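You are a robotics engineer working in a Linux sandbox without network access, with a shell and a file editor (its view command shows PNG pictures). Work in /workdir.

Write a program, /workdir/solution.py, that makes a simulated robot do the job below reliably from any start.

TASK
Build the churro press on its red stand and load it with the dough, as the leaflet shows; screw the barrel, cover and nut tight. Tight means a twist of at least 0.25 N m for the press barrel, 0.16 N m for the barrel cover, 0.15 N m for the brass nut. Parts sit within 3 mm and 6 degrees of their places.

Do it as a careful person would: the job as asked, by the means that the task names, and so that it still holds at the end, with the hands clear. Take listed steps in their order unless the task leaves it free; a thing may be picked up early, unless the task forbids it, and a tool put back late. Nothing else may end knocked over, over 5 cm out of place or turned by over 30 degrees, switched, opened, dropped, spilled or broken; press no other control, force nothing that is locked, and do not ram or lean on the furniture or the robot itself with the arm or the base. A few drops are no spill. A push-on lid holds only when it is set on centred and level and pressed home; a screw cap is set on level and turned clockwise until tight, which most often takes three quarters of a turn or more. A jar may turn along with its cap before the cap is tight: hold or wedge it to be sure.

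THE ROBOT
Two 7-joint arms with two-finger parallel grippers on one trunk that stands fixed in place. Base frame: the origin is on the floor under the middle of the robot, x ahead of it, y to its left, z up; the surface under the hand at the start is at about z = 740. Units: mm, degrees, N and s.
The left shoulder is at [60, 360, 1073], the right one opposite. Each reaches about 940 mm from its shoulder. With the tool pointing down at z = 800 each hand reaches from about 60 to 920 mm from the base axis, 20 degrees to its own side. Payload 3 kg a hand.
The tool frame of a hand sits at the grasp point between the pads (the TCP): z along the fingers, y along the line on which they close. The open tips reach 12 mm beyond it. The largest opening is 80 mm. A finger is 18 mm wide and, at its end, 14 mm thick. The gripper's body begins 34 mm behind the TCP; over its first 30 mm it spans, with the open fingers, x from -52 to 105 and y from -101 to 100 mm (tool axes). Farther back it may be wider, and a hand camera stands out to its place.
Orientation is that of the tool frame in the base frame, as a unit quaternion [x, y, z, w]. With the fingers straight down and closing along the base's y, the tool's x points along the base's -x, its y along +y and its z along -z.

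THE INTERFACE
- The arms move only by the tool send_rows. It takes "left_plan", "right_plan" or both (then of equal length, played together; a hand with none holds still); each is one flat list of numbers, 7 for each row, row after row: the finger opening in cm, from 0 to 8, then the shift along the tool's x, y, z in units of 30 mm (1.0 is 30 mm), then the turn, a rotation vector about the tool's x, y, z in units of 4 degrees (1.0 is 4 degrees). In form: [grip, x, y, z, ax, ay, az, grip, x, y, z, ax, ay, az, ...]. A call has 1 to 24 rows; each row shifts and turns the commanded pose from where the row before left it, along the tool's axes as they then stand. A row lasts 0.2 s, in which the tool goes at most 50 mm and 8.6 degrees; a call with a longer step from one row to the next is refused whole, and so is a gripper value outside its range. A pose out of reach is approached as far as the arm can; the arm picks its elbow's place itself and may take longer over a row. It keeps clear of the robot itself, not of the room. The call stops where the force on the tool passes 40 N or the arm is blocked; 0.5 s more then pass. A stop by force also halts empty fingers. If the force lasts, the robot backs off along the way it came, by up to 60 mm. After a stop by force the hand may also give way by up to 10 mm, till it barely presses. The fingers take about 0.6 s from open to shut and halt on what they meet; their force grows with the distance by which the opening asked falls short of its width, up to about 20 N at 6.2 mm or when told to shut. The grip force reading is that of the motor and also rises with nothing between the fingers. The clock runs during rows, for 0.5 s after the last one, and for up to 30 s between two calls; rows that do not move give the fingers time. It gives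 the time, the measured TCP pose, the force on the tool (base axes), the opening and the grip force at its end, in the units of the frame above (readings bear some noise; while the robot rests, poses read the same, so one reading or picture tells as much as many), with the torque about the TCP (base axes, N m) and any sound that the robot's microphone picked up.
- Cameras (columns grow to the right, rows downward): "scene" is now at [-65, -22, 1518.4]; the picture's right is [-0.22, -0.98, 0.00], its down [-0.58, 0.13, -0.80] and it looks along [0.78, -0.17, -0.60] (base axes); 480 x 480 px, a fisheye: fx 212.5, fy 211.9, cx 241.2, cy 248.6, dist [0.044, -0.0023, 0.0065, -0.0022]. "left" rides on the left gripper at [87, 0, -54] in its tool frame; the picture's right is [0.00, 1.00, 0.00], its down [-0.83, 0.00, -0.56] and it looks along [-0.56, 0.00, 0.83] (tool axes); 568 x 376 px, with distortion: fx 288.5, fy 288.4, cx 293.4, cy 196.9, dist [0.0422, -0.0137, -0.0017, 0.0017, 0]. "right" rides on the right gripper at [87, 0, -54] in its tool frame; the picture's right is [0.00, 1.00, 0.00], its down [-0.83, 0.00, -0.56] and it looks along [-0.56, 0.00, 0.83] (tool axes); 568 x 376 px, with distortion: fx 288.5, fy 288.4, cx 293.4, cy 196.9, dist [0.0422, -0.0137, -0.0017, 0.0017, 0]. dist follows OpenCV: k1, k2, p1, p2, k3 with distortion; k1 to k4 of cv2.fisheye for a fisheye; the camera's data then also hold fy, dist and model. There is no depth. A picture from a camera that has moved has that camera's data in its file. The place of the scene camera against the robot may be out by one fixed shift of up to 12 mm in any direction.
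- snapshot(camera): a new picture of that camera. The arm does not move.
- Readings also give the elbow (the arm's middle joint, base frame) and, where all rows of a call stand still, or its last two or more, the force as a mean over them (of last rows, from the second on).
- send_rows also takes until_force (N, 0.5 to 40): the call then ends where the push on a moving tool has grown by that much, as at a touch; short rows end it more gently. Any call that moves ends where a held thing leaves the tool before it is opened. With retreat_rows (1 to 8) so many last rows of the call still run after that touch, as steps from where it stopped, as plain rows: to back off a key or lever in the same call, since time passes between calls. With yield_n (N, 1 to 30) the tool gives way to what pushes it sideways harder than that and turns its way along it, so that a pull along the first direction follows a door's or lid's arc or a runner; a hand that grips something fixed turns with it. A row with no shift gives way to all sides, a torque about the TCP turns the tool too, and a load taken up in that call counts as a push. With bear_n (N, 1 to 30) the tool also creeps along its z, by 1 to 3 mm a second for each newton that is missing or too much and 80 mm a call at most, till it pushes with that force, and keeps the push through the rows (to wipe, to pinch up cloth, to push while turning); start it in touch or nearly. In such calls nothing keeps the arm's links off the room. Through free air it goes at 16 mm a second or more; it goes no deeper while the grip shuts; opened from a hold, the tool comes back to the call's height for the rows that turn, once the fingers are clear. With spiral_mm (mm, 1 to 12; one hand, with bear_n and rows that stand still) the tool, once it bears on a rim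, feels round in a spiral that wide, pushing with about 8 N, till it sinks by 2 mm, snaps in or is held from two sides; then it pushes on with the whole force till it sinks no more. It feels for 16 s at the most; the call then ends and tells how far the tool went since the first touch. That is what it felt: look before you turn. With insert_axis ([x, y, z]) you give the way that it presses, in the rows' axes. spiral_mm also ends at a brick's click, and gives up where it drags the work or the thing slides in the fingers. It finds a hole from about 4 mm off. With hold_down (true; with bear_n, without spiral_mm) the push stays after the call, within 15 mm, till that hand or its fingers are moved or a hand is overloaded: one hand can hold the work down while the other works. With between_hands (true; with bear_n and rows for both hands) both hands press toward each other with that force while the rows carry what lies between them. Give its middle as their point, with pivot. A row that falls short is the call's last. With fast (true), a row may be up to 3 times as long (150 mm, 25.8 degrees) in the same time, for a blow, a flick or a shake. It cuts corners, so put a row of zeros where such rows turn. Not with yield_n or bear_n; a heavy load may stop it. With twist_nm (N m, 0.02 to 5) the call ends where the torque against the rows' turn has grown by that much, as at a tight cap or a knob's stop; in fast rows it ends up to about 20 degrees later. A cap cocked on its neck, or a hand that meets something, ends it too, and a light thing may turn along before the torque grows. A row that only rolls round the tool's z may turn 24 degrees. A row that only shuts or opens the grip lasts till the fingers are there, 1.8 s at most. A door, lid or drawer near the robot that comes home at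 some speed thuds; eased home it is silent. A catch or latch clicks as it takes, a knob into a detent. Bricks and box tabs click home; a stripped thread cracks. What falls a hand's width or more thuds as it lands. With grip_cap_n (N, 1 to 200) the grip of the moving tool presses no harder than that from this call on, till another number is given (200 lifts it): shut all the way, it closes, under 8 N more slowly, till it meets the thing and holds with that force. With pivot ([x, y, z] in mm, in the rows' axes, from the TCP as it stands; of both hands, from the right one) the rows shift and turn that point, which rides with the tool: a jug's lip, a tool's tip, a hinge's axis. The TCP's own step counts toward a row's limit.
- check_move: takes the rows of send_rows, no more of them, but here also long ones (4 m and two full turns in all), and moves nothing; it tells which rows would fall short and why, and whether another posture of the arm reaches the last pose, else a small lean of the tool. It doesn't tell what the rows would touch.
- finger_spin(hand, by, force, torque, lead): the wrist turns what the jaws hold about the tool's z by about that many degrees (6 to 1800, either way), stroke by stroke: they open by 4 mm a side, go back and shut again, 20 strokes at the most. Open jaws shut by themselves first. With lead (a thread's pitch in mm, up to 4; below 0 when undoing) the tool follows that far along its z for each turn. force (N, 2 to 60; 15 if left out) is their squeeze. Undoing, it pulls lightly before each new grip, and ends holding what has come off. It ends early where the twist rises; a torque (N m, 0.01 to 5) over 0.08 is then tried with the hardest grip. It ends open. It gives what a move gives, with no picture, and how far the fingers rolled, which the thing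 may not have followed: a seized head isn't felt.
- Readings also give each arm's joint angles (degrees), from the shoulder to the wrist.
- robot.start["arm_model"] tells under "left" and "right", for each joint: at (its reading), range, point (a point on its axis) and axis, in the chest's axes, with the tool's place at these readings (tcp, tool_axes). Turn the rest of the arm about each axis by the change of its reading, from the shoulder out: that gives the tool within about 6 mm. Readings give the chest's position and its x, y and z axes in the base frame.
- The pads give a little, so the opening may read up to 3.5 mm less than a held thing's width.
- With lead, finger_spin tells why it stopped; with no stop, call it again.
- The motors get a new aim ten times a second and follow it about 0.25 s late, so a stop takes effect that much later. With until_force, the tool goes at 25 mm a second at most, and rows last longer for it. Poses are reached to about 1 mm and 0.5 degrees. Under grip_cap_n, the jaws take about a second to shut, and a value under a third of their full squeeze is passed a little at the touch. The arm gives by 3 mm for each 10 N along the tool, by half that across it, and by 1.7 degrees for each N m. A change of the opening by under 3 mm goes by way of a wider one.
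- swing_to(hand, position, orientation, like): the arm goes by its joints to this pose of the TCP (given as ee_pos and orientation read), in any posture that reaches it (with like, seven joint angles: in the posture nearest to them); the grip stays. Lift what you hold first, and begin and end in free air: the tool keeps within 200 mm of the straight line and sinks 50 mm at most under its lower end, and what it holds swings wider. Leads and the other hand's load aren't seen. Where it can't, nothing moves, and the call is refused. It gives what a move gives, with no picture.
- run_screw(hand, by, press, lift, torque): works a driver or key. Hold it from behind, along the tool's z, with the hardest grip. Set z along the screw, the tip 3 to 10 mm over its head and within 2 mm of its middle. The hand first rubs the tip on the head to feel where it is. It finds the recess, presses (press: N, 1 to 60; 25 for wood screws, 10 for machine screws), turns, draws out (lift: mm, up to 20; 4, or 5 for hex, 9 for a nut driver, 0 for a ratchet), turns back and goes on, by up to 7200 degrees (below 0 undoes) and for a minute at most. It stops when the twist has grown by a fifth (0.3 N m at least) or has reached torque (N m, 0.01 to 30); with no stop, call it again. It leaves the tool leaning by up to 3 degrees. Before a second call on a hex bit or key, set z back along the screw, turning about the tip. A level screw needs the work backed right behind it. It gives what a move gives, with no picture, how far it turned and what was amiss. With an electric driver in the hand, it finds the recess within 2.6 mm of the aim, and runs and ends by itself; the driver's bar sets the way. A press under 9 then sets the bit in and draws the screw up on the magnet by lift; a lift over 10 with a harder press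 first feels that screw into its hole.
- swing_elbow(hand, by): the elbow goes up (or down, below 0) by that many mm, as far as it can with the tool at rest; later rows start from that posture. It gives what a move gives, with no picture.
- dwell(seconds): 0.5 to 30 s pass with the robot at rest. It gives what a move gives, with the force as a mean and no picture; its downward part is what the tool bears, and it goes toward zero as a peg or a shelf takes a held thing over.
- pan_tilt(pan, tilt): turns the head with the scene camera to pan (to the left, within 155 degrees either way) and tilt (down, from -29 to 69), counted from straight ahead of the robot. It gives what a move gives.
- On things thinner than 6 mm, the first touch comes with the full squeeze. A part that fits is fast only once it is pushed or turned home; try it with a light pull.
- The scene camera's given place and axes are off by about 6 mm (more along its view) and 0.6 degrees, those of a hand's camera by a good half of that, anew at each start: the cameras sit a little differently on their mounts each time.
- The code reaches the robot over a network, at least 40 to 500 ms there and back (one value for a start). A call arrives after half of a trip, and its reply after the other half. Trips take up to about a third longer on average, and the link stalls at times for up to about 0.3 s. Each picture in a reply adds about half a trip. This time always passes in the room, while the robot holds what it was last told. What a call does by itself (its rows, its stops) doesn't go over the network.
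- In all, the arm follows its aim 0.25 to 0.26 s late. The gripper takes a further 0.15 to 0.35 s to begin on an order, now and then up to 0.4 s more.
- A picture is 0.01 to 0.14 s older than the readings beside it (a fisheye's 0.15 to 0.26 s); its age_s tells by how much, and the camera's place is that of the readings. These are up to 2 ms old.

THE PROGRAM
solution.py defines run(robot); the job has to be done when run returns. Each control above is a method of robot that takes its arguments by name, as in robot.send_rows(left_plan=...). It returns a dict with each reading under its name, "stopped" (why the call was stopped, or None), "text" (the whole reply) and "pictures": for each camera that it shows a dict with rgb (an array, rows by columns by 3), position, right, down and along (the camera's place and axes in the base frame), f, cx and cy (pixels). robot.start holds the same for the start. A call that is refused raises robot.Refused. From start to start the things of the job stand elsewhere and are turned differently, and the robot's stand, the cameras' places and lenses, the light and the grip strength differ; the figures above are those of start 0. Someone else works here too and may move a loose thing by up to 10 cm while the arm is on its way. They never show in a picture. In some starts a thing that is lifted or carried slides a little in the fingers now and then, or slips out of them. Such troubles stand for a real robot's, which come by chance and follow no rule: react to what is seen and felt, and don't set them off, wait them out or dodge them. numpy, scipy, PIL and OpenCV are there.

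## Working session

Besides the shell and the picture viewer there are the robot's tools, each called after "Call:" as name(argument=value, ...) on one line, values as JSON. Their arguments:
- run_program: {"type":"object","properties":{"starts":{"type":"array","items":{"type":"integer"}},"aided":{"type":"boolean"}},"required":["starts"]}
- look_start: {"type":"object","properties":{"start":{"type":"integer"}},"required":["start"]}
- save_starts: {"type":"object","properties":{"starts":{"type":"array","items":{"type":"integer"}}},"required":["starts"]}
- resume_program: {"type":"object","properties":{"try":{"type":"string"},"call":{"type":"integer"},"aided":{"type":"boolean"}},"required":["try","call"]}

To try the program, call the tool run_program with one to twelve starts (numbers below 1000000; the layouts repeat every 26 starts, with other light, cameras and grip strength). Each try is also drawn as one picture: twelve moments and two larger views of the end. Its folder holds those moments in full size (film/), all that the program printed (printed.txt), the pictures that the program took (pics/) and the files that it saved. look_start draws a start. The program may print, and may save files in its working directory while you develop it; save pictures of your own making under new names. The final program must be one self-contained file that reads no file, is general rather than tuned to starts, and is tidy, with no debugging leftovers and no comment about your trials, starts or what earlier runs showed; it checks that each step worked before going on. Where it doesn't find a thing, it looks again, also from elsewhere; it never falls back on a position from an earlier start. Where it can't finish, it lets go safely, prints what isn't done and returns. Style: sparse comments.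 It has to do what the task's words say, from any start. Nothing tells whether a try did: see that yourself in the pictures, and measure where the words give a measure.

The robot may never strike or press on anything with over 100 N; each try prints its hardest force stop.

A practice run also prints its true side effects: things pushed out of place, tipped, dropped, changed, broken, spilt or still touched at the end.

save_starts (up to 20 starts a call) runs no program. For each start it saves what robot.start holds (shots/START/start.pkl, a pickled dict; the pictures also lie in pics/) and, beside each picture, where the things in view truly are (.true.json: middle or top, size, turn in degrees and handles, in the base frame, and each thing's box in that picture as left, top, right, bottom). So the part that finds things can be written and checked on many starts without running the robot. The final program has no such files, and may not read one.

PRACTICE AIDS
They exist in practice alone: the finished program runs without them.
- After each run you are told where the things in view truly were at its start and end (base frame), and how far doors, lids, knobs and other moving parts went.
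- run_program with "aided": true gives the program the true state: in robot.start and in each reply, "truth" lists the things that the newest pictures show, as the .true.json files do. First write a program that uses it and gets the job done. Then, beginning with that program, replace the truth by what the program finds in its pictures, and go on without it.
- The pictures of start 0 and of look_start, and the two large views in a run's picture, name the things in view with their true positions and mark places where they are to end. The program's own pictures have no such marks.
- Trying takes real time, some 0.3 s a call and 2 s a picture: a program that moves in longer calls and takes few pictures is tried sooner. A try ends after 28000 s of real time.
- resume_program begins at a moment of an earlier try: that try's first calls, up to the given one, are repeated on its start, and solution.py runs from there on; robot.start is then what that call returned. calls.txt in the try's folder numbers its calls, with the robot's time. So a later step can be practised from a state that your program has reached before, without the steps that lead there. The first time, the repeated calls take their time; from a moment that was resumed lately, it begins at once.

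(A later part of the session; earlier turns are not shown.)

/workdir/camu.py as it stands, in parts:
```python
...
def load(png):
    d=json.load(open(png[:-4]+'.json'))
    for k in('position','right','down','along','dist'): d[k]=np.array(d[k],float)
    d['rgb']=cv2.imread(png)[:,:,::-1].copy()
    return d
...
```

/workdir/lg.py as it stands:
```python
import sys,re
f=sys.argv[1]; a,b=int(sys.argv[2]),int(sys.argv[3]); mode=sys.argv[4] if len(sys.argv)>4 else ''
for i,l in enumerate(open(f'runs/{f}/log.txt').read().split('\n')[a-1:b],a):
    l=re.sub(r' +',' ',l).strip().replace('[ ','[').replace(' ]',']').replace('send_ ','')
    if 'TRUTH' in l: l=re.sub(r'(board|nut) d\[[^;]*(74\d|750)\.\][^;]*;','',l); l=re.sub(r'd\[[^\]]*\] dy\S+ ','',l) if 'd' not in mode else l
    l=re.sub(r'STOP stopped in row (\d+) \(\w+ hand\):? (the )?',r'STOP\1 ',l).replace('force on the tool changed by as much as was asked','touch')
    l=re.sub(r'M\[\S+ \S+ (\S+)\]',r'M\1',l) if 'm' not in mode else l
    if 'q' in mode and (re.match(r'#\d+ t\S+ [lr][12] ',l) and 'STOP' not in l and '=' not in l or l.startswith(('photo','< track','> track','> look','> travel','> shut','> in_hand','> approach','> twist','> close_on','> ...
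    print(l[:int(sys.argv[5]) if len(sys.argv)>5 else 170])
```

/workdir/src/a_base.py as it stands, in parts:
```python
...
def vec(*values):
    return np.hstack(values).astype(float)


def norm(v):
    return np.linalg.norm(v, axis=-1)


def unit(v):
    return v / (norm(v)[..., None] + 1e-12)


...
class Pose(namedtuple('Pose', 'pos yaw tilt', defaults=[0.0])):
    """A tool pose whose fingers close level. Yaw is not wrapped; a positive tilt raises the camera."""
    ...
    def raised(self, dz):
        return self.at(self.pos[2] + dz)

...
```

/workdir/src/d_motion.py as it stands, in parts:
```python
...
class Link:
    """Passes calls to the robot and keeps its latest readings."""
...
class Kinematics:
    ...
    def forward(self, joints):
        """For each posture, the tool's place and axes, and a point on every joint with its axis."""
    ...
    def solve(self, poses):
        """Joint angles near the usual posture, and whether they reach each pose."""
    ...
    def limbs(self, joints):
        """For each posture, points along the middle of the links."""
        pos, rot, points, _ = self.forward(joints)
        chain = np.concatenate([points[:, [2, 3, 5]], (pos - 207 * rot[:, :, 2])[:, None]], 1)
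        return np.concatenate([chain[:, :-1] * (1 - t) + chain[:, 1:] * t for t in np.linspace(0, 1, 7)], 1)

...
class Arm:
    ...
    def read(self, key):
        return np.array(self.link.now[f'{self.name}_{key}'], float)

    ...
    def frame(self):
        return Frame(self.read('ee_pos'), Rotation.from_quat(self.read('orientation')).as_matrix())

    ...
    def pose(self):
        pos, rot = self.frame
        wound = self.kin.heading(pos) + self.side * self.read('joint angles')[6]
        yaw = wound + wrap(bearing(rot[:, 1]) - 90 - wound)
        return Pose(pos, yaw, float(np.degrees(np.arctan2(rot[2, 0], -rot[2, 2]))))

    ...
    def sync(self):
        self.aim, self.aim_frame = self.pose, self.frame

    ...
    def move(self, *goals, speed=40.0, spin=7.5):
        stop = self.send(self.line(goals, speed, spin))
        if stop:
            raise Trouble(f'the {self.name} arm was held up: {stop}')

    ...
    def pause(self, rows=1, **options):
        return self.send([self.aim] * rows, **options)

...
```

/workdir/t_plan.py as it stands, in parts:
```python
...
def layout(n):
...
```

```bash
cd /workdir && python lg.py 021_start24 261 760 q 190
```

```text
#140 t194.4 l9 ([427.9 322.9 752.6] y-119.6 t0.0) F[-0.7 0.6 -0.5] M-0.01 w80.2 until_force=7
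< take left
> insert left
#148 t206.0 l16 ([558.3 -16.2 856.4] y-120.4 t-0.5) F[0.7 -0.3 0.1] M-0.02 w57.9
< in_hand <sealing ring [558.3 -15.9 847.1] y-0 l1.3>
TRUTH nozzle T[560. -13. 817.] y55 t7;  
< approach Move(0.1 left ([558.5 -15.6 810.6] y-120.0 t0.8) o72 None)
> lower Move(0.1 left ([558.5 -15.6 810.6] y-120.0 t0.8) o72 None)
#162 t218.7 l8 ([557.7 -14.7 821.7] y-120.4 t0.8) F[-0.1 -2.9 -0.4] M-0.02 w57.9 until_force=5 STOP7 touch; the commanded pose now li
#163 t220.6 l6 ([558.5 -15.3 813.5] y-119.9 t0.8) F[-0.6 -0.7 -0.6] M0.01 w57.9 until_force=5
#164 t222.3 l7 ([558.7 -15.5 811.3] y-119.9 t0.8) F[-0.2 0.9 -0.3] M0.02 w57.9 until_force=4 STOP5 touch; the commanded pose now li
#165 t223.6 l5 ([558.7 -15.5 811.3] y-119.9 t0.8) F[0.3 -0.1 0.1] M0.00 w57.9 until_force=4 STOP3 touch; the commanded pose now li
< lower True
> let_go left 72.1 872
#168 t227.3 l5 ([558.7 -15.5 871.8] y-119.7 t0.8) F[-0.5 -0.2 0.3] M0.04 w71.8
> check left sealing ring
< confirm True
TRUTH ring T[559. -15. 801.] y64 t0;  
> step press barrel
> make_room
> mount press barrel
> take press barrel
#171 t233.7 l16 ([697.5 473.8 876.7] y-120.1 t0.0) F[0. -0.4 1.6] M0.03 w80.0
TRUTH ring T[559. -15. 801.] y64 t0;  
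< approach Move(0.1 left ([695. 473. 829.] y-120.0 t0.0) o80 <press barrel [695. 473. 797.] y0 l0.0>)
#181 t243.9 l12 ([694.2 473.8 830.] y-120.3 t-0.1) F[-0.2 0.1 0.2] M0.03 w80.0 until_force=7
#191 t253.9 l4 ([695. 472.1 878.4] y-120.3 t0.0) F[-0.7 0.3 -1.9] M0.00 w57.7
< take left
> insert left
#192 t259.5 l24 ([564.3 11.7 951.6] y49.3 t0.0) F[0.1 0.9 -1.] M-0.01 w57.7
#193 t260.9 l4 ([556.3 -14.7 930.4] y59.5 t-0.0) F[-0.3 -0.7 -1.4] M0.01 w57.7
< in_hand <press barrel [555.7 -14.6 899.9] y180 l0.8>
TRUTH ring T[559. -15. 801.] y64 t0; barrel T[556. -14. 898.] y13 t1;  
< approach Move(0.3 left ([559.2 -14.7 897.1] y60.0 t0.6) o71 -230)
> lower Move(0.3 left ([559.2 -14.7 897.1] y60.0 t0.6) o71 -230)
#205 t271.7 l5 ([559.2 -14.9 899.4] y59.9 t0.4) F[0.2 -0.5 -2.7] M0.02 w57.7 until_force=5
#206 t273.1 l7 ([559.7 -15.2 899.3] y60.0 t0.2) F[-0.4 0.2 -1.6] M0.00 w57.7 until_force=4 STOP4 touch; the commanded pose now li
#207 t274.4 l6 ([559.6 -14.9 899.4] y60.0 t0.6) F[-0.5 0.2 -2.4] M-0.04 w57.7 until_force=4 STOP3 touch; the commanded pose now li
#208 t289.4 l4 ([550.2 -18.7 899.9] y61.4 t1.1) F[5.4 0.2 3.1] M-0.08 w57.7 bear_n=6 spiral_mm=3.5 the left tool went since the first touch: [-9.2, -3.4, 0.8]
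#210 t291.8 l4 ([553.2 -18.8 899.8] y61.4 t1.3) F[1.6 0.4 -1.2] M-0.02 w58.0 until_force=5 STOP3 touch; the commanded pose now li
#211 t293.0 l4 ([553.3 -18.5 899.6] y61.4 t1.5) F[0.5 0.1 -2.9] M0.01 w58.0 until_force=5 STOP3 touch; the commanded pose now li
< lower False
#212 t294.7 l5 ([554. -19.6 928.5] y61.3 t1.0) F[0.4 0.9 -2.1] M0.02 w58.0
< in_hand <press barrel [557.5 -17.8 899.4] y-180 l1.4>
TRUTH ring T[559. -16. 801.] y64 t0; barrel T[561. -13. 897.] y14 t3;  
< approach Move(0.3 left ([561. -11.6 896.6] y60.0 t1.5) o71 -230)
> lower Move(0.3 left ([561. -11.6 896.6] y60.0 t1.5) o71 -230)
#227 t307.8 l5 ([561.8 -11.8 901.1] y60.3 t1.7) F[0. 1.2 3.4] M0.02 w58.1 until_force=5
#228 t309.1 l7 ([561.6 -11.7 901.2] y60.3 t1.6) F[-0.3 0.6 -1.5] M0.01 w58.1 until_force=4 STOP3 touch; the commanded pose now li
#229 t310.4 l8 ([560.4 -11.2 901.] y60.3 t1.8) F[0.3 -0.1 -1.2] M-0.03 w58.2 until_force=4 STOP3 touch; the commanded pose now li
#230 t311.6 l8 ([560.5 -11.6 901.] y60.3 t1.6) F[0.3 0.1 -2.] M-0.01 w58.2 until_force=4 STOP3 touch; the commanded pose now li
#231 t326.6 l4 ([553.2 -19.2 899.6] y59.6 t1.4) F[5.6 1.2 0.4] M-0.06 w58.2 bear_n=6 spiral_mm=3.5 the left tool went since the first touch: [-7.7, -7.6, -1.5]
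#233 t329.0 l5 ([554.9 -19.2 899.2] y59.7 t1.6) F[0.1 0.6 -1.6] M0.00 w58.2 until_force=5 STOP4 touch; the commanded pose now li
#234 t330.2 l4 ([555.2 -19.1 899.2] y59.7 t1.7) F[0.1 0.3 -3.] M-0.03 w58.2 until_force=5 STOP3 touch; the commanded pose now li
< lower False
#235 t331.9 l5 ([554. -19.3 927.9] y59.7 t1.4) F[0.6 0.6 -4.4] M0.00 w57.8
< in_hand <press barrel [560.3 -11.7 897.] y-179 l0.9>
TRUTH collar T[564. -9. 829.] y-85 t2; nozzle T[563. -9. 845.] y53 t2; ring T[564. -8. 831.] y66 t2; barrel T[561. -10. 897.] y16 t2;  
< approach Move(0.3 left ([558.8 -15.2 897.9] y60.0 t2.1) o71 -230)
> lower Move(0.3 left ([558.8 -15.2 897.9] y60.0 t2.1) o71 -230)
#252 t346.9 l5 ([557.2 -15.6 898.3] y59.7 t1.8) F[-0.5 -0.3 -2.7] M-0.01 w57.8 until_force=5
#253 t348.5 l7 ([557.3 -15.7 898.2] y59.7 t1.8) F[0.1 -0.7 -2.3] M-0.01 w57.8 until_force=4 STOP5 touch; the commanded pose now li
#254 t349.8 l5 ([557.3 -15.7 898.2] y59.7 t1.8) F[0. -1.5 -2.] M0.01 w57.8 until_force=4 STOP3 touch; the commanded pose now li
< lower True
> stroke left press barrel -230 push=1
#256 t356.1 l24 ([557.6 -15.7 897.3] y-115.4 t1.6) F[2.5 -0.9 -1.2] M0.01 w57.8 twist_nm=0.306
#257 t360.1 l17 ([557.9 -15.4 897.] y-229.5 t1.9) F[1. 0.8 -3.3] M-0.02 w57.8 twist_nm=0.306
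< stroke False
> tighten press barrel
> screw press barrel 1.8e+03
> grip_to_turn press barrel 30
> regrip Move(0.3 left ([558.7 -15.1 894.6] y60.0 t-0.0) o71 -230) press barrel
#262 t368.8 l18 ([558.9 -15.1 894.4] y60.1 t-0.0) F[-0.6 1.1 -0.2] M0.02 w71.2
< regrip True
< grip_to_turn Move(0.3 left ([558.7 -15.1 894.6] y60.0 t-0.0) o71 -230)
> stroke left press barrel -230 spin=7.5
#265 t376.6 l24 ([558. -14.9 894.] y-115.6 t-0.2) F[0. -4.1 -0.5] M-0.03 w57.8 twist_nm=0.306
#266 t381.5 l17 ([557.9 -14.4 894.5] y-230.1 t0.1) F[-0.3 -1.1 -0.9] M-0.01 w57.8 twist_nm=0.306
< stroke False
> regrip Move(0.3 left ([558.7 -15.1 894.6] y60.0 t-0.0) o71 -230) press barrel
#270 t389.3 l18 ([559.4 -14.5 895.] y60.1 t0.1) F[0.3 -0.1 0.5] M-0.03 w70.9
< regrip True
> stroke left press barrel -230 spin=7.5
#275 t399.0 l24 ([558.3 -15.6 894.] y-115.7 t0.1) F[-0.6 -2.4 -0.8] M-0.01 w57.5 twist_nm=0.306
#276 t403.8 l17 ([559. -14.8 893.9] y-230.2 t0.1) F[0.5 -0.3 0.4] M-0.02 w57.5 twist_nm=0.306
< stroke False
> regrip Move(0.3 left ([558.7 -15.1 894.6] y60.0 t-0.0) o71 -230) press barrel
#280 t411.4 l18 ([558.8 -15.2 893.9] y59.9 t0.1) F[-0.4 -1.7 -0.5] M0.00 w71.2
< regrip True
> stroke left press barrel -230 spin=7.5
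#285 t421.8 l24 ([558.3 -15.2 895.] y-115.2 t0.2) F[0.3 0.5 -1.6] M-0.02 w56.9 twist_nm=0.306
#286 t423.9 l17 ([559. -15. 894.1] y-161.0 t0.1) F[0.2 2.3 0.8] M-0.19 w56.8 twist_nm=0.306 STOP8 torque grew by the amount asked; the commanded pose is now the measured one
#288 t426.1 dwell l ([559. -15. 894.1] y-160.9 t0.1) F[-0.1 1.2 -0.4] M-0.21 w56.8 r ([450.7 -521.1 1100.3] y0.1 t0.2) F[-0.6 -0.5 0.2] M-0.02 w80.0 seconds=0.5
#289 t427.2 dwell l ([559. -15. 894.1] y-160.9 t0.1) F[0.7 0.8 -0.6] M-0.14 w56.8 r ([450.7 -521.1 1100.2] y0.1 t0.2) F[-0.3 0.6 0.1] M0.01 w80.0 seconds=0.5
< twist 0.163
#292 t430.2 dwell l ([559. -14.9 894.1] y-160.9 t0.1) F[-0.6 -0.9 0.3] M0.02 w56.8 r ([450.7 -521.1 1100.2] y0.1 t0.2) F[-0.6 0.2 -0.5] M-0.04 w80.0 seconds=0.5
#293 t431.3 dwell l ([559. -14.9 894.1] y-160.9 t0.1) F[-0.8 0.4 -1.] M-0.02 w56.8 r ([450.7 -521.1 1100.2] y0.1 t0.2) F[0.2 0.7 0.2] M-0.02 w80.0 seconds=0.5
< twist 0.00667
#296 t434.3 dwell l ([558.9 -15.6 894.] y-161.7 t0.0) F[0.3 0.1 -1.1] M-0.04 w56.8 r ([450.7 -521.1 1100.2] y0.1 t0.2) F[0.3 0.4 -0.8] M0.04 w80.0 seconds=0.5
#297 t435.5 dwell l ([558.9 -15.6 894.] y-161.7 t0.0) F[0.2 -0.6 -0.3] M-0.02 w56.8 r ([450.7 -521.1 1100.2] y0.1 t0.2) F[-0.1 0.4 0.4] M0.00 w80.0 seconds=0.5
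< twist 0.0267
#298 t436.4 l12 ([559.4 -15.7 894.] y-163.6 t0.0) F[0.6 1. -1.1] M-0.21 w56.8 twist_nm=0.306 STOP2 torque grew by the amount asked; the commanded pose is now the measured one
#300 t439.4 dwell l ([559.4 -15.7 894.] y-163.6 t-0.1) F[1.7 -0.3 2.4] M-0.21 w56.8 r ([450.6 -521.1 1100.3] y0.1 t0.2) F[-0.2 0. 0.8] M-0.03 w80.0 seconds=0.5
#301 t440.5 dwell l ([559.4 -15.7 894.] y-163.6 t-0.1) F[0.8 0.4 2.5] M-0.19 w56.8 r ([450.6 -521.1 1100.3] y0.1 t0.2) F[0.2 0.1 0.2] M-0.01 w80.0 seconds=0.5
< twist 0.197
#304 t443.5 dwell l ([559.4 -15.7 894.] y-163.6 t-0.1) F[1.5 -1. 3.3] M0.00 w56.8 r ([450.6 -521.1 1100.3] y0.1 t0.2) F[-0.4 0.3 0.1] M-0.02 w80.0 seconds=0.5
#305 t444.6 dwell l ([559.4 -15.7 894.] y-163.6 t-0.1) F[0.7 -0.5 2.3] M0.02 w56.8 r ([450.6 -521.1 1100.3] y0.1 t0.2) F[0.2 1.4 0.6] M-0.02 w80.0 seconds=0.5
< twist 0.0133
#308 t447.6 dwell l ([559. -15.7 894.] y-164.3 t-0.2) F[0.2 0.1 2.3] M0.06 w56.8 r ([450.6 -521.1 1100.3] y0.1 t0.2) F[-0.6 0.3 0.9] M-0.02 w80.0 seconds=0.5
#309 t448.8 dwell l ([559. -15.7 894.] y-164.3 t-0.2) F[-0.5 0.1 2.9] M0.04 w56.8 r ([450.6 -521.1 1100.3] y0.1 t0.2) F[0.5 -0.7 0.9] M-0.03 w80.0 seconds=0.5
< twist 0.0467
#310 t449.8 l11 ([559.4 -15.6 894.1] y-166.2 t-0.2) F[1.2 0.7 0.4] M-0.14 w56.8 twist_nm=0.306 STOP2 torque grew by the amount asked; the commanded pose is now the measured one
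#312 t451.9 dwell l ([559.4 -15.6 894.1] y-166.1 t-0.2) F[-0.1 0.5 0.8] M-0.16 w56.8 r ([450.6 -521.1 1100.3] y0.1 t0.2) F[0. -0.1 -0.5] M0.01 w80.0 seconds=0.5
#313 t453.1 dwell l ([559.4 -15.6 894.1] y-166.1 t-0.2) F[-0.3 -1.6 0.1] M-0.12 w56.8 r ([450.6 -521.1 1100.3] y0.1 t0.2) F[0. 1. -0.6] M-0.01 w80.0 seconds=0.5
< twist 0.133
#316 t456.0 dwell l ([559.4 -15.6 894.1] y-166.6 t-0.2) F[0.2 0.2 0.3] M-0.06 w56.8 r ([450.6 -521.1 1100.3] y0.1 t0.2) F[0.2 -0.3 -0.8] M0.00 w80.0 seconds=0.5
#317 t457.2 dwell l ([559.4 -15.6 894.1] y-166.6 t-0.2) F[-0.7 -0.4 -0.1] M-0.01 w56.8 r ([450.6 -521.1 1100.2] y0.1 t0.2) F[-0.4 0. 0.1] M-0.01 w80.0 seconds=0.5
< twist 0.0267
#320 t460.2 dwell l ([559.5 -15.5 894.1] y-167.4 t-0.2) F[0.6 0.7 0.] M-0.04 w56.8 r ([450.6 -521.1 1100.3] y0.1 t0.2) F[0. 0.3 -0.3] M0.00 w80.0 seconds=0.5
#321 t461.3 dwell l ([559.5 -15.5 894.1] y-167.4 t-0.2) F[0.4 1.7 -0.1] M-0.02 w56.8 r ([450.6 -521.1 1100.3] y0.1 t0.2) F[0.2 -0.7 0.5] M-0.06 w80.0 seconds=0.5
< twist 0.0267
#322 t462.2 l11 ([559.5 -15.8 894.3] y-167.9 t-0.2) F[0. -0.7 0.1] M-0.08 w56.9 twist_nm=0.306 STOP2 torque grew by the amount asked; the commanded pose is now the measured one
#324 t464.4 dwell l ([559.7 -15.9 894.5] y-167.9 t-0.1) F[-0.4 0.2 0.3] M-0.03 w56.9 r ([450.6 -521.1 1100.3] y0.1 t0.2) F[0.8 0.2 0.2] M-0.01 w80.0 seconds=0.5
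#325 t465.5 dwell l ([559.7 -15.9 894.5] y-167.9 t-0.1) F[-0.5 -0.4 0.5] M0.03 w56.9 r ([450.6 -521.1 1100.3] y0.1 t0.2) F[0.3 0.5 0.3] M0.00 w80.0 seconds=0.5
< twist 0.01
#328 t468.5 dwell l ([559.7 -15.4 894.4] y-168.4 t-0.1) F[-0.1 -1.1 -0.5] M0.02 w56.9 r ([450.7 -521.1 1100.2] y0.1 t0.2) F[-0.3 0.2 0.] M-0.02 w80.0 seconds=0.5
#329 t469.6 dwell l ([559.7 -15.4 894.4] y-168.4 t-0.1) F[0.7 -1.7 -0.2] M0.01 w56.9 r ([450.7 -521.1 1100.2] y0.1 t0.2) F[-0.5 0.6 0.6] M-0.04 w80.0 seconds=0.5
< twist 0.0133
#332 t472.6 dwell l ([559.6 -15.6 894.4] y-168.9 t-0.1) F[0.6 0.2 0.4] M0.22 w56.9 r ([450.6 -521.1 1100.3] y0.1 t0.2) F[-0.4 0.2 0.2] M-0.01 w80.0 seconds=0.5
#333 t473.7 dwell l ([559.6 -15.6 894.5] y-168.9 t-0.1) F[0.5 0.6 -0.1] M0.19 w56.9 r ([450.6 -521.1 1100.3] y0.1 t0.2) F[0.2 -0.1 0.6] M0.01 w80.0 seconds=0.5
< twist 0.2
#336 t476.7 dwell l ([559.7 -15.7 894.4] y-169.2 t-0.2) F[0.1 0.8 1.7] M0.41 w56.9 r ([450.6 -521. 1100.3] y0.1 t0.2) F[-0.1 -0.2 -0.3] M0.00 w80.0 seconds=0.5
#337 t477.8 dwell l ([559.6 -15.7 894.4] y-169.3 t-0.2) F[-0.7 0.8 2.5] M0.37 w56.9 r ([450.6 -521. 1100.3] y0.1 t0.2) F[-0.4 -0.4 0.] M0.00 w80.0 seconds=0.5
< twist 0.383
< stroke True
< screw [left True]
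> clear_press
> let_go left 69.9 958
#340 t481.5 l5 ([559.6 -16. 957.] y-169.8 t-0.1) F[-0.2 0. 0.2] M0.00 w69.8
> check left press barrel
< confirm True
TRUTH barrel T[559. -16. 861.] y0 t0;  
> step dough
> mount dough
> take dough
#343 t486.7 l13 ([771.5 267.5 844.2] y-165.1 t-0.1) F[-0.2 0.8 0.5] M0.01 w66.8
TRUTH barrel T[559. -16. 861.] y0 t0;  
< approach Move(0.3 left ([772. 267.9 809.] y-165.0 t0.0) o67 <dough [772. 267.9 781.] y0 l0.0>)
#353 t496.6 l9 ([771.2 267.7 809.1] y-164.9 t-0.1) F[0. -0.1 0.2] M0.00 w66.8 until_force=7
< take left
> insert left
#361 t508.1 l17 ([558.2 -16.9 992.3] y-160.1 t0.3) F[-1.4 -0.6 -0.7] M0.02 w42.2
< in_hand <dough [558.4 -16.5 964.] y5 l0.3>
TRUTH barrel T[559. -16. 861.] y0 t0; 
< approach Move(0.3 left ([558.4 -15.4 932.1] y-160.0 t0.0) o56 None)
> lower Move(0.3 left ([558.4 -15.4 932.1] y-160.0 t0.0) o56 None)
#377 t523.5 l12 ([558.1 -14.8 932.6] y-160.1 t-0.0) F[0.2 0.6 -1.1] M-0.01 w42.2 until_force=4
< lower True
> let_go left 56 983
#380 t526.8 l4 ([557.7 -14.1 983.3] y-160.1 t-0.0) F[0. 0. 0.6] M0.01 w56.1
> check left dough
TRUTH roll T[559. -15. 851.] y-132 t0; 
> step plunger
> mount plunger
> take plunger
#383 t530.5 l6 ([685.6 42.1 899.6] y-164.9 t0.3) F[1. 0.1 0.1] M0.00 w34.0
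TRUTH roll T[559. -15. 851.] y-132 t0;  
< approach Move(-0.1 left ([685.1 41.3 856.] y-165.0 t0.0) o34 <plunger [685.1 41.3 807.8] y1 l0.0>)
#393 t540.6 l11 ([684.9 40.4 855.3] y-165.2 t-0.0) F[0.5 0. 0.4] M-0.02 w34.0 until_force=7
#403 t550.3 l4 ([685.3 40.9 899.] y-165.2 t-0.4) F[-0.5 -0.1 0.1] M-0.01 w9.3
< take left
> insert left
#404 t554.1 l15 ([561.4 -15.3 1054.1] y-160.3 t-0.5) F[0.6 0. -1.] M0.01 w9.2
< in_hand <plunger [561.3 -15. 1005.4] y6 l0.5>
TRUTH roll T[559. -15. 851.] y-132 t0; 
< approach Move(-0.1 left ([558.2 -15.4 996.5] y-160.0 t-0.3) o23 None)
> lower Move(-0.1 left ([558.2 -15.4 996.5] y-160.0 t-0.3) o23 None)
#415 t565.2 l11 ([558.3 -15.9 999.8] y-160.1 t-0.2) F[-0.2 -0.1 -1.] M0.01 w9.2 until_force=5
#416 t567.0 l7 ([557.4 -15.2 996.5] y-160.1 t-0.2) F[0.4 0.8 -0.3] M0.01 w9.2 until_force=4 STOP6 touch; the commanded pose now li
#417 t568.4 l5 ([557.8 -15.4 996.4] y-160.1 t-0.2) F[-0.3 0.7 1.6] M0.02 w9.2 until_force=4 STOP4 touch; the commanded pose now li
< lower True
> let_go left 22.7 1.07e+03
#420 t572.4 l5 ([557.4 -15.5 1066.] y-160.1 t-0.5) F[0.5 0.6 -0.4] M-0.02 w22.1
> check left plunger
< confirm True
TRUTH plunger T[558. -15. 948.] y153 t0; 
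> step barrel cover
> mount barrel cover
> take barrel cover
#423 t584.6 l24 ([448.4 521.1 1098.2] y0.2 t0.1) F[-0.1 0.7 -0.1] M0.04 w22.1
#424 t589.2 r19 ([774.5 -24.4 797.4] y-104.7 t49.6) F[0.2 -0.2 -0.3] M0.00 w80.0
TRUTH plunger T[558. -15. 948.] y153 t0; 
< approach Move(4.1 right ([775.8 -23.1 765.] y-105.0 t50.0) o80 <barrel cover [775.8 -23.1 752.] y-4 l0.0>)
#434 t602.2 r9 ([776.4 -22.3 765.8] y-104.7 t50.1) F[-0.3 -0.3 0.7] M-0.03 w80.0 until_force=7
```

```bash
cd /workdir && cat > ex13.py <<'EOF'

def run(robot):
    link=Link(robot); a=Arm(link,'left'); b=Arm(link,'right')
    np.set_printoptions(precision=1, suppress=True, linewidth=200)
    print(a.kin.limits.T)
    def show(tag,arm=a):
        r=link.now
        known=('chest','head','elbow','joint','time','ee_pos','orientation','force','torque','opening','stopped in','stops so')
        extra=[l for l in r['text'].split('\n') if not any(k in l.split(':')[0] for k in known)]
        j=arm.kin.solve([arm.aim])[0]; e=arm.kin.forward(j)[2][0,3]
        print(tag,'t',r['time'],arm.pose.pos,'%.1f %.1f'%arm.pose[1:],'j',arm.read('joint angles').round(),'plan',j[0].round(),'elb',arm.read('elbow'),e,'w',arm.opening,*extra,r['stopped'])
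    b.move(b.rest)
    P=[Pose(vec(450,520,1100),0),Pose(vec(430,100,1000),-150),Pose(vec(700,0,1000),60),Pose(vec(700,450,1000),60),Pose(vec(400,450,1000),-120),Pose(vec(430,50,1000),-150),Pose(vec(700,0,1050),60),Pose(vec(700,450,1000),60),Pose(vec(400,450,1000),-120)]
    for p in P: a.move(p); show('move')
    link('swing_elbow',hand='left',by=200); show('elbow up')
    link('swing_elbow',hand='left',by=200); show('elbow up')
    a.move(a.aim.raised(10)); show('raised')
    for p in P[1:3]: a.move(p); show('move')
    link('swing_elbow',hand='left',by=200); show('elbow up')
    a.move(Pose(vec(650,-100,1000),-100,50)); show('tilted')
    link('swing_elbow',hand='left',by=200); show('elbow up')
    link('swing_elbow',hand='left',by=-40); show('elbow down')
    j=a.kin.solve([a.aim])[0][0]
    link('swing_to',hand='left',position=a.aim.pos.tolist(),orientation=Rotation.from_matrix(a.aim.frame.rot).as_quat().tolist(),like=j.tolist()); show('swing_to')
    a.move(a.aim.raised(10)); show('raised')
    g=Pose(vec(600,400,1000),100); j=a.kin.solve([g])[0][0]
    link('swing_to',hand='left',position=g.pos.tolist(),orientation=Rotation.from_matrix(g.frame.rot).as_quat().tolist(),like=j.tolist()); a.sync(); show('swing_to far')
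    a.jaws=40; a.pause(); show('40')
    rows=[5.5,0,0,0,0,0,0]+[5.5,0,0,0,0,0,5.9]*10+[5.5,0,0,0,0,0,0]+[4.0,0,0,0,0,0,0]
    link('send_rows',left_plan=rows); show('regrip')
    rows=[4,0,0,0,0,0,-5.9]*10
    link('send_rows',left_plan=rows,twist_nm=0.3); show('roll')
    rows=[4,0,0,0.01,0,0,5.9]*10
    link('send_rows',left_plan=rows,twist_nm=0.3); show('roll and shift')
EOF
cat src/a_base.py src/b_shapes.py src/c_vision.py src/d_motion.py ex13.py > solution.py
```

```text
(no output)
```

Call:
run_program(starts=[24], aided=true)

```text
start 24: the program crashed; ended at 65 s after 22 calls; force stops 0; side effects: none; picture: runs/022_start24/film.png
truly, at the start (base frame, mm): press stand middle [558.0, -16.0, 772.0], turned -86.0 degrees; nozzle collar middle [604.0, 267.0, 753.0], turned 66.0 degrees; star nozzle middle [510.0, 144.0, 747.0], turned 56.0 degrees; sealing ring middle [428.0, 322.0, 743.0], turned 64.0 degrees; dough roll middle [772.0, 268.0, 781.0], turned -139.0 degrees; press plunger middle [685.0, 41.0, 808.0], turned 148.0 degrees; wooden handle middle [671.0, -302.0, 747.0], turned 122.0 degrees; press barrel middle [695.0, 473.0, 797.0], turned -167.0 degrees; barrel cover middle [775.0, -22.0, 752.0], turned -33.0 degrees; brass nut middle [764.0, -419.0, 750.0], turned -78.0 degrees; dough board middle [765.0, 313.0, 746.0], turned -88.0 degrees; churro press leaflet middle [957.0, -11.0, 873.0], turned -93.0 degrees
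truly, at the end (base frame, mm): press stand middle [558.0, -16.0, 772.0], turned -86.0 degrees; nozzle collar middle [604.0, 267.0, 753.0], turned 66.0 degrees; star nozzle middle [510.0, 144.0, 747.0], turned 56.0 degrees; sealing ring middle [428.0, 322.0, 743.0], turned 64.0 degrees; dough roll middle [772.0, 268.0, 781.0], turned -139.0 degrees; press plunger middle [685.0, 41.0, 808.0], turned 148.0 degrees; wooden handle middle [671.0, -302.0, 747.0], turned 122.0 degrees; press barrel middle [695.0, 473.0, 797.0], turned -167.0 degrees; barrel cover middle [775.0, -22.0, 752.0], turned -33.0 degrees; brass nut middle [764.0, -419.0, 750.0], turned -78.0 degrees; churro press leaflet middle [957.0, -11.0, 873.0], turned -93.0 degrees; dough board middle [765.0, 313.0, 746.0], turned -88.0 degrees
6] w 80.0 None
move t 38.5 [ 699.7   -0.3 1051.4] 60.0 0.1 j [ 49.  40. -30.  68.  19.  77.  80.] plan [25. 37.  7. 69. -4. 75. 91.] elb [ 258.   194.2 1269.4] [ 286.8  244.6 1277.7] w 80.0 None
move t 41.9 [ 699.9  450.2 1002. ] 59.8 0.2 j [ 28.  26. -41. 100.  20.  61.  40.] plan [ -6.  21.  -2. 101.   1.  58.  51.] elb [ 259.2  316.7 1328. ] [ 247.2  382.9 1339.5] w 80.0 None
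move t 48.4 [399.2 450.4 999.9] -119.7 0.1 j [  26.  -39.  -42.  158.  -30.   57. -111.] plan [ -12.  -30.   -3.  159.   -2.   50. -133.] elb [ -48.   476.5 1359.1] [ -24.1  346.8 1388.2] w 80.0 None
elbow up t 49.7 [ 399.3  450.  1000.1] -119.7 0.1 j [   7.  -32.  -23.  159.  -15.   52. -123.] plan [ -12.  -30.   -3.  159.   -2.   50. -133.] elb [ -38.4  404.5 1380.6] [ -24.1  346.8 1388.2] w 80.0 left hand out of reach, approached as far as the arm can: row 1 None
elbow up t 50.9 [ 399.4  449.8 1000.1] -119.7 0.1 j [  -4.  -30.  -11.  159.   -8.   51. -129.] plan [ -12.  -30.   -3.  159.   -2.   50. -133.] elb [ -30.8  368.8 1386.4] [ -24.1  346.8 1388.2] w 80.0 left hand out of reach, approached as far as the arm can: row 1 None
raised t 51.7 [ 399.2  450.2 1009.7] -119.7 0.1 j [  -4.  -31.  -11.  158.   -8.   53. -129.] plan [ -12.  -31.   -3.  158.   -2.   52. -133.] elb [ -38.1  373.1 1388.2] [ -29.7  345.5 1386.6] w 80.0 None
move t 54.6 [ 427.7   99.4 1000.8] -150.3 0.0 j [  23.  -12.   12.  142.    3.   49. -118.] plan [  25.  -11.   10.  142.    2.   49. -117.] elb [  67.8  339.5 1398.1] [  71.5  339.  1398.6] w 80.0 None
move t 61.9 [699.3  -0.2 999.8] 60.1 -0.2 j [32. 38. -4. 74.  2. 68. 88.] plan [25. 38.  7. 74. -4. 68. 91.] elb [ 280.6  228.1 1271.9] [ 291.4  243.  1271.6] w 80.0 None
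elbow up t 62.8 [699.2  -0.2 999.9] 60.0 -0.2 j [32. 38. -4. 74.  2. 68. 88.] plan [25. 38.  7. 74. -4. 68. 91.] elb [ 280.6  228.1 1271.9] [ 291.4  243.  1271.6] w 80.0 left hand out of reach, approached as far as the arm can: row 1 None
Traceback (most recent call last):
  File "solution.py", line 989, in run
    a.move(Pose(vec(650,-100,1000),-100,50)); show('tilted')
    ~~~~~~^^^^^^^^^^^^^^^^^^^^^^^^^^^^^^^^^^
  File "solution.py", line 936, in move
    raise Trouble(f'the {self.name} arm was held up: {stop}')
<run_path>.Trouble: the left arm was held up: out of reach
```

```bash
cd /workdir && head -8 runs/022_start24/printed.txt | cut -c1-200; python - <<'EOF'
s=open('ex13.py').read()
s=s.replace("    for p in P: a.move(p); show('move')\n","    for p in P: a.move(p)\n    show('move')\n")
a=s.index("    link('swing_elbow',hand='left',by=200); show('elbow up')"); b=s.index("    j=a.kin.solve([a.aim])[0][0]")
s=s[:a]+s[b:]
open('ex13.py','w').write(s)
EOF
cat src/a_base.py src/b_shapes.py src/c_vision.py src/d_motion.py ex13.py > solution.py
```

```text
[[-164.  -99. -164.    6. -164.  -33. -209.]
 [ 164.   99.  164.  174.  164.  179.  119.]]
move t 5.7 [ 449.6  520.2 1100.6] 0.1 -0.0 j [ -8. -24. -13. 138.  -6.  65. -17.] plan [-17. -23.  -5. 138.  -2.  65. -20.] elb [   6.3  371.6 1393.1] [  10.2  352.4 1395.6] w 80.0 None
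move t 10.7 [431.4  98.3 999.8] -150.0 -0.1 j [  39.  -10.   -4.  142.   -1.   49. -114.] plan [  25.  -11.   10.  142.    2.   49. -117.] elb [  81.7  353.4 1401.9] [  71.5  339.  1398.6] w 80.0 None
move t 18.0 [700.5  -1.1 999.6] 60.0 -0.3 j [ 42.  39. -19.  73.  12.  69.  83.] plan [25. 38.  7. 74. -4. 68. 91.] elb [ 269.1  204.  1266.8] [ 291.4  243.  1271.6] w 80.0 None
move t 21.4 [ 699.6  450.5 1000.6] 59.9 -0.2 j [ 18.  23. -30. 101.  13.  59.  44.] plan [ -6.  21.  -2. 101.   1.  58.  51.] elb [ 249.2  337.8 1335.8] [ 247.2  382.9 1339.5] w 80.0 None
move t 27.9 [398.6 450.5 999.7] -120.0 0.1 j [  18.  -35.  -34.  158.  -24.   54. -116.] plan [ -12.  -30.   -3.  159.   -2.   50. -133.] elb [ -45.   445.1 1370.8] [ -24.1  346.8 1388.2] w 80.0 None
move t 31.1 [429.5  50.8 999.9] -149.8 -0.2 j [  51.   -6.  -12.  137.   -1.   49. -109.] plan [  28.   -6.   12.  137.    2.   49. -111.] elb [ 103.2  334.  1396.7] [  94.2  322.7 1395.6] w 80.0 None
```

Call:
run_program(starts=[24], aided=true)

```text
start 24: the program ran to its end; ended at 68 s after 21 calls; force stops 0; side effects: none; picture: runs/023_start24/film.png
truly, at the start (base frame, mm): press stand middle [558.0, -16.0, 772.0], turned -86.0 degrees; nozzle collar middle [604.0, 267.0, 753.0], turned 66.0 degrees; star nozzle middle [510.0, 144.0, 747.0], turned 56.0 degrees; sealing ring middle [428.0, 322.0, 743.0], turned 64.0 degrees; dough roll middle [772.0, 268.0, 781.0], turned -139.0 degrees; press plunger middle [685.0, 41.0, 808.0], turned 148.0 degrees; wooden handle middle [671.0, -302.0, 747.0], turned 122.0 degrees; press barrel middle [695.0, 473.0, 797.0], turned -167.0 degrees; barrel cover middle [775.0, -22.0, 752.0], turned -33.0 degrees; brass nut middle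 [764.0, -419.0, 750.0], turned -78.0 degrees; dough board middle [765.0, 313.0, 746.0], turned -88.0 degrees; churro press leaflet middle [957.0, -11.0, 873.0], turned -93.0 degrees
truly, at the end (base frame, mm): press stand middle [558.0, -16.0, 772.0], turned -86.0 degrees; nozzle collar middle [604.0, 267.0, 753.0], turned 66.0 degrees; star nozzle middle [510.0, 144.0, 747.0], turned 56.0 degrees; sealing ring middle [428.0, 322.0, 743.0], turned 64.0 degrees; dough roll middle [772.0, 268.0, 781.0], turned -139.0 degrees; press plunger middle [685.0, 41.0, 808.0], turned 148.0 degrees; wooden handle middle [671.0, -302.0, 747.0], turned 122.0 degrees; press barrel middle [695.0, 473.0, 797.0], turned -167.0 degrees; barrel cover middle [775.0, -22.0, 752.0], turned -33.0 degrees; brass nut middle [764.0, -419.0, 750.0], turned -78.0 degrees; dough board middle [765.0, 313.0, 746.0], turned -88.0 degrees
[[-164.  -99. -164.    6. -164.  -33. -209.]
 [ 164.   99.  164.  174.  164.  179.  119.]]
move t 48.5 [399.2 450.3 999.8] -119.9 0.1 j [  27.  -39.  -43.  158.  -31.   57. -111.] plan [ -12.  -30.   -3.  159.   -2.   50. -133.] elb [ -48.1  479.  1355.2] [ -24.1  346.8 1388.2] w 80.0 None
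swing_to t 50.4 [400.1 450.3 999.9] -120.0 0.1 j [ -12.  -30.   -3.  159.   -2.   50. -133.] plan [ -12.  -30.   -3.  159.   -2.   50. -133.] elb [ -25.8  345.9 1387.3] [ -24.1  346.8 1388.2] w 80.0 None
raised t 51.3 [ 400.1  449.2 1010.4] -120.0 0.1 j [ -12.  -31.   -3.  159.   -2.   52. -133.] plan [ -12.  -31.   -3.  158.   -2.   52. -133.] elb [ -30.8  345.4 1385.8] [ -29.7  345.5 1386.6] w 80.0 None
swing_to far t 57.5 [600.2 400.2 999.5] 100.1 0.0 j [ -6.   4.   2. 125.  -0.  51.  96.] plan [ -3.   4.  -1. 125.   0.  51.  96.] elb [ 162.9  368.2 1383.8] [ 162.5  367.1 1382.9] w 80.0 None
40 t 58.7 [600.2 400.2 999.6] 100.1 0.0 j [ -6.   4.   2. 125.  -0.  51.  96.] plan [ -3.   4.  -1. 125.   0.  51.  96.] elb [ 162.9  368.2 1383.8] [ 162.5  367.1 1382.9] w 40.1 None
regrip t 62.9 [ 600.   400.  1000.5] -136.1 -0.1 j [ -12.    4.    8.  125.   -1.   51. -140.] plan [ -3.   4.  -1. 125.   0.  51.  96.] elb [ 161.2  367.7 1382.8] [ 162.5  367.1 1382.9] w 40.1 None
roll t 65.7 [ 600.3  400.  1000.7] 100.3 0.0 j [ -4.   4.   0. 125.   0.  51.  96.] plan [ -3.   4.  -1. 125.   0.  51.  96.] elb [ 164.9  368.3 1381.9] [ 162.5  367.1 1382.9] w 40.1 None
roll and shift t 68.3 [600.3 400.3 996.8] -136.3 -0.1 j [ -11.    4.    6.  125.   -0.   51. -140.] plan [ -3.   4.  -1. 125.   0.  51.  96.] elb [ 163.3  369.  1380.6] [ 162.5  367.1 1382.9] w 40.1 None
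```

```bash
cd /workdir && grep -n "leant" runs/021_start*/log.txt | cut -c1-330 | head; n=$(grep -n "leant" runs/021_start2/log.txt | head -1 | cut -d: -f1); python lg.py 021_start2 $((n-14)) $((n+3)) x 200
```

```text
runs/021_start2/log.txt:1326:    #801 t1093.0 send_ r9 ([ 635.3 -288.3  758.3] y140.7 t0.9) F[0.9 0.2 0.1] M[0.02 -0.03 -0.04] w47.8 until_force=7 the right forearm leant on something, up to 24 N 
runs/021_start2/log.txt:1327:    #802 t1093.8 send_ r1 ([ 635.2 -288.3  758.3] y140.7 t0.9) F[0.  0.2 0.1] M[0.02 -0.05 -0.01] w47.8 the right forearm leant on something, up to 24 N 
runs/021_start2/log.txt:1328:    #803 t1094.6 send_ r1 ([ 635.2 -288.3  758.3] y140.7 t0.9) F[ 0.3 -0.2 -0.3] M[0.04 -0.03 0.06] w47.8 the right forearm leant on something, up to 23 N 
runs/021_start2/log.txt:1329:    #804 t1095.4 send_ r1 ([ 632.8 -289.1  755.5] y141.0 t-0.0) F[ 0.1 -0.2  0.3] M[0.05 0.00 0.01] w47.8 the right forearm leant on something, up to 38 N hardest press of base, trunk or arm so far: 37 N 
runs/021_start2/log.txt:1330:    #805 t1096.2 send_ r1 ([ 632.7 -289.1  755.4] y141.0 t-0.1) F[-0.6 -0.4 -0.5] M[-0.02 0.04 -0.03] w47.8 the right forearm leant on something, up to 32 N hardest press of base, trunk or arm so far: 37 N 
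runs/021_start2/log.txt:1331:    #806 t1097.2 send_ r1 ([ 633.1 -290.2  754.7] y140.7 t0.0) F[-0.8  0.7 -0.5] M[-0.04 -0.01 0.00] w47.8 the right forearm leant on something, up to 43 N hardest press of base, trunk or arm so far: 43 N STOP stopped in row 1 (right hand): the arm was blocked (forearm on something outside); the comm
runs/021_start2/log.txt:1372:    #829 t1119.4 send_ r1 ([ 632.6 -288.6  753.9] y140.6 t0.0) F[ 0.  -0.3 -0.6] M[0.02 0.00 0.00] w47.7 the right forearm leant on something, up to 4 N hardest press of base, trunk or arm so far: 43 N 
runs/021_start2/log.txt:1373:    #830 t1120.2 send_ r1 ([ 632.5 -288.4  753.9] y140.7 t0.0) F[-0.5 -0.6 -0.9] M[-0.02 0.01 0.02] w47.7 the right forearm leant on something, up to 5 N hardest press of base, trunk or arm so far: 43 N 
runs/021_start2/log.txt:1374:    #831 t1121.0 send_ r1 ([ 630.9 -287.7  753.9] y141.2 t0.0) F[-0.5 -0.9  0.5] M[0.00 -0.04 -0.02] w47.7 the right forearm leant on something, up to 5 N hardest press of base, trunk or arm so far: 43 N 
#792 t1084.3 r2 ([632.3 -288.7 790.2] y140.8 t0.2) F[0.1 -0.1 0.5] M-0.02 w47.8
photo #793 right j [-15. 34. 21. 120. -24. 30. -118.]
> track handle
< track True
TRUTH roll T[489. -187. 851.] y59 t0; cover T[487. -185. 921.] y-15 t0;
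< approach Move(0.4 right ([631.8 -288.6 754.] y140.9 t0.0) o48 <handle [631.8 -288.6 747.1] y141 l0.0>)
> close_on Move(0.4 right ([631.8 -288.6 754.] y140.9 t0.0) o48 <handle [631.8 -288.6 747.1] y141 l0.0>) <handle [631.8 -288.6 747.1] y141 l0.0>
#794 t1085.6 r1 ([632.2 -288.7 790.2] y140.8 t0.2) F[-0.4 -0.6 -0.9] M-0.01 w47.8
#795 t1086.4 r1 ([632.2 -288.7 790.2] y140.8 t0.2) F[-0.4 0. -0.2] M0.01 w47.8
#796 t1087.2 r1 ([632.5 -287.7 788.3] y140.8 t-0.1) F[-0.1 -0.4 0.] M0.00 w47.8
#797 t1088.1 r1 ([632.4 -287.8 788.3] y140.8 t-0.2) F[-0.2 -0.3 0.4] M0.00 w47.8
#798 t1089.0 r1 ([631. -289. 788.6] y140.8 t-0.2) F[-0.5 0.7 -0.8] M-0.01 w47.8
#799 t1089.8 r1 ([631. -289. 789.] y140.8 t-0.2) F[-0.3 -0.4 -0.1] M0.00 w47.8
#800 t1090.6 r1 ([631.9 -288.6 788.9] y140.8 t0.5) F[0.7 -0.2 0.9] M0.00 w47.8
#801 t1093.0 r9 ([635.3 -288.3 758.3] y140.7 t0.9) F[0.9 0.2 0.1] M-0.04 w47.8 until_force=7 the right forearm leant on something, up to 24 N
#802 t1093.8 r1 ([635.2 -288.3 758.3] y140.7 t0.9) F[0. 0.2 0.1] M-0.01 w47.8 the right forearm leant on something, up to 24 N
#803 t1094.6 r1 ([635.2 -288.3 758.3] y140.7 t0.9) F[0.3 -0.2 -0.3] M0.06 w47.8 the right forearm leant on something, up to 23 N
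#804 t1095.4 r1 ([632.8 -289.1 755.5] y141.0 t-0.0) F[0.1 -0.2 0.3] M0.01 w47.8 the right forearm leant on something, up to 38 N hardest press of base, trunk or arm so far: 37 N
```

```bash
cd /workdir && cat > /tmp/q.py <<'EOF'
exec(open('/workdir/t_plan.py').read().split("if __name__")[0])
job=layout(2); a=job.arms[1]
j=np.array([[-15.,34,21,120,-24,30,-118]])
pos,rot,pts,ax=a.kin.forward(j); print(pos,'\n',pts[0])
p=Pose(vec(635.3,-288.3,760),140.7); jj=a.kin.solve([p])[0]; print(jj); pos,rot,pts,ax=a.kin.forward(jj); print(pts[0], ax[0])
rod=np.array([[487,-185,z] for z in range(930,1017,4)])
L=a.kin.limbs(jj)[0]
print(norm(L[:,None]-rod).min(1))
el,wr=pts[0,3],pts[0,5]; u=unit(wr-pts[0,4]); print('axis5',ax[0,4]); 
tip=rod[-1]-wr; print('tip along forearm',tip@ax[0,4],'across (axis6)',tip@ax[0,5],'third',tip@np.cross(ax[0,4],ax[0,5]))
EOF
export OMP_NUM_THREADS=1 OPENBLAS_NUM_THREADS=1; python /tmp/q.py; python -c "
import pickle;s=pickle.load(open('/workdir/shots/2/start.pkl','rb'));import pprint;pprint.pprint(s['arm_model']['right'])"
```

```text
[[ 629.6 -286.9  789.8]] 
 [[  60.  -360.  1073.1]
 [  60.  -360.  1073.1]
 [ 230.7 -405.7 1335.1]
 [ 300.  -393.7 1292. ]
 [ 549.  -321.7  996.9]
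 [ 549.  -321.7  996.9]
 [ 629.6 -286.5  889.8]]
[[   6.1   36.3    0.9  118.5   -1.3   25.2 -132.7]]
[[  60.  -360.  1073.1]
 [  60.  -360.  1073.1]
 [ 245.9 -340.2 1327.9]
 [ 311.8 -331.9 1279.2]
 [ 548.1 -300.6  967. ]
 [ 548.1 -300.6  967. ]
 [ 635.3 -288.3  860. ]] [[ 0.   0.   1. ]
 [-0.1  1.   0. ]
 [ 0.6  0.1  0.8]
 [-0.1  1.   0. ]
 [ 0.4  0.1 -0.9]
 [-0.1  1.   0. ]
 [ 0.   0.  -1. ]]
[425.2 350.1 130.8 412.5 289.7 136.4 399.8 232.1 143.4 387.3 179.9 151.5 374.8 139.5 160.5 362.4 122.8 170.3 350.1 130.8 180.7]
axis5 [ 0.4  0.1 -0.9]
tip along forearm -61.46379201100387 across (axis6) 122.96418073716443 third -20.179605702932456
{'at': [-12.62, -6.49, 0.29, 139.96, 0.04, 46.52, -12.37],
 'axis': [[0.0, 0.0, 1.0],
          [0.2184, 0.9759, 0.0],
          [-0.1103, 0.0247, 0.9936],
          [0.2134, 0.977, -0.0006],
          [0.7089, -0.1553, -0.688],
          [0.2139, 0.9769, 0.0],
          [0.0001, -0.0001, -1.0]],
 'point': [[60.0, -360.0, 0.0],
           [60.0, -360.0, 0.0],
           [25.2, -352.2, 314.0],
           [105.2, -369.7, 323.3],
           [432.9, -441.4, 119.0],
           [432.9, -441.4, 119.0],
           [518.9, -460.2, 12.0]],
 'range': [[-164.0, 164.0],
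           [-99.0, 99.0],
           [-164.0, 164.0],
           [6.0, 174.0],
           [-164.0, 164.0],
           [-33.0, 179.0],
           [-209.0, 119.0]],
 'slides': [False, False, False, False, False, False, False],
 'tcp': [518.9, -460.2, -88.0],
 'tool_axes': [[-1.0, -0.0003, -0.0001],
               [-0.0003, 1.0, -0.0001],
               [0.0001, -0.0001, -1.0]]}
```

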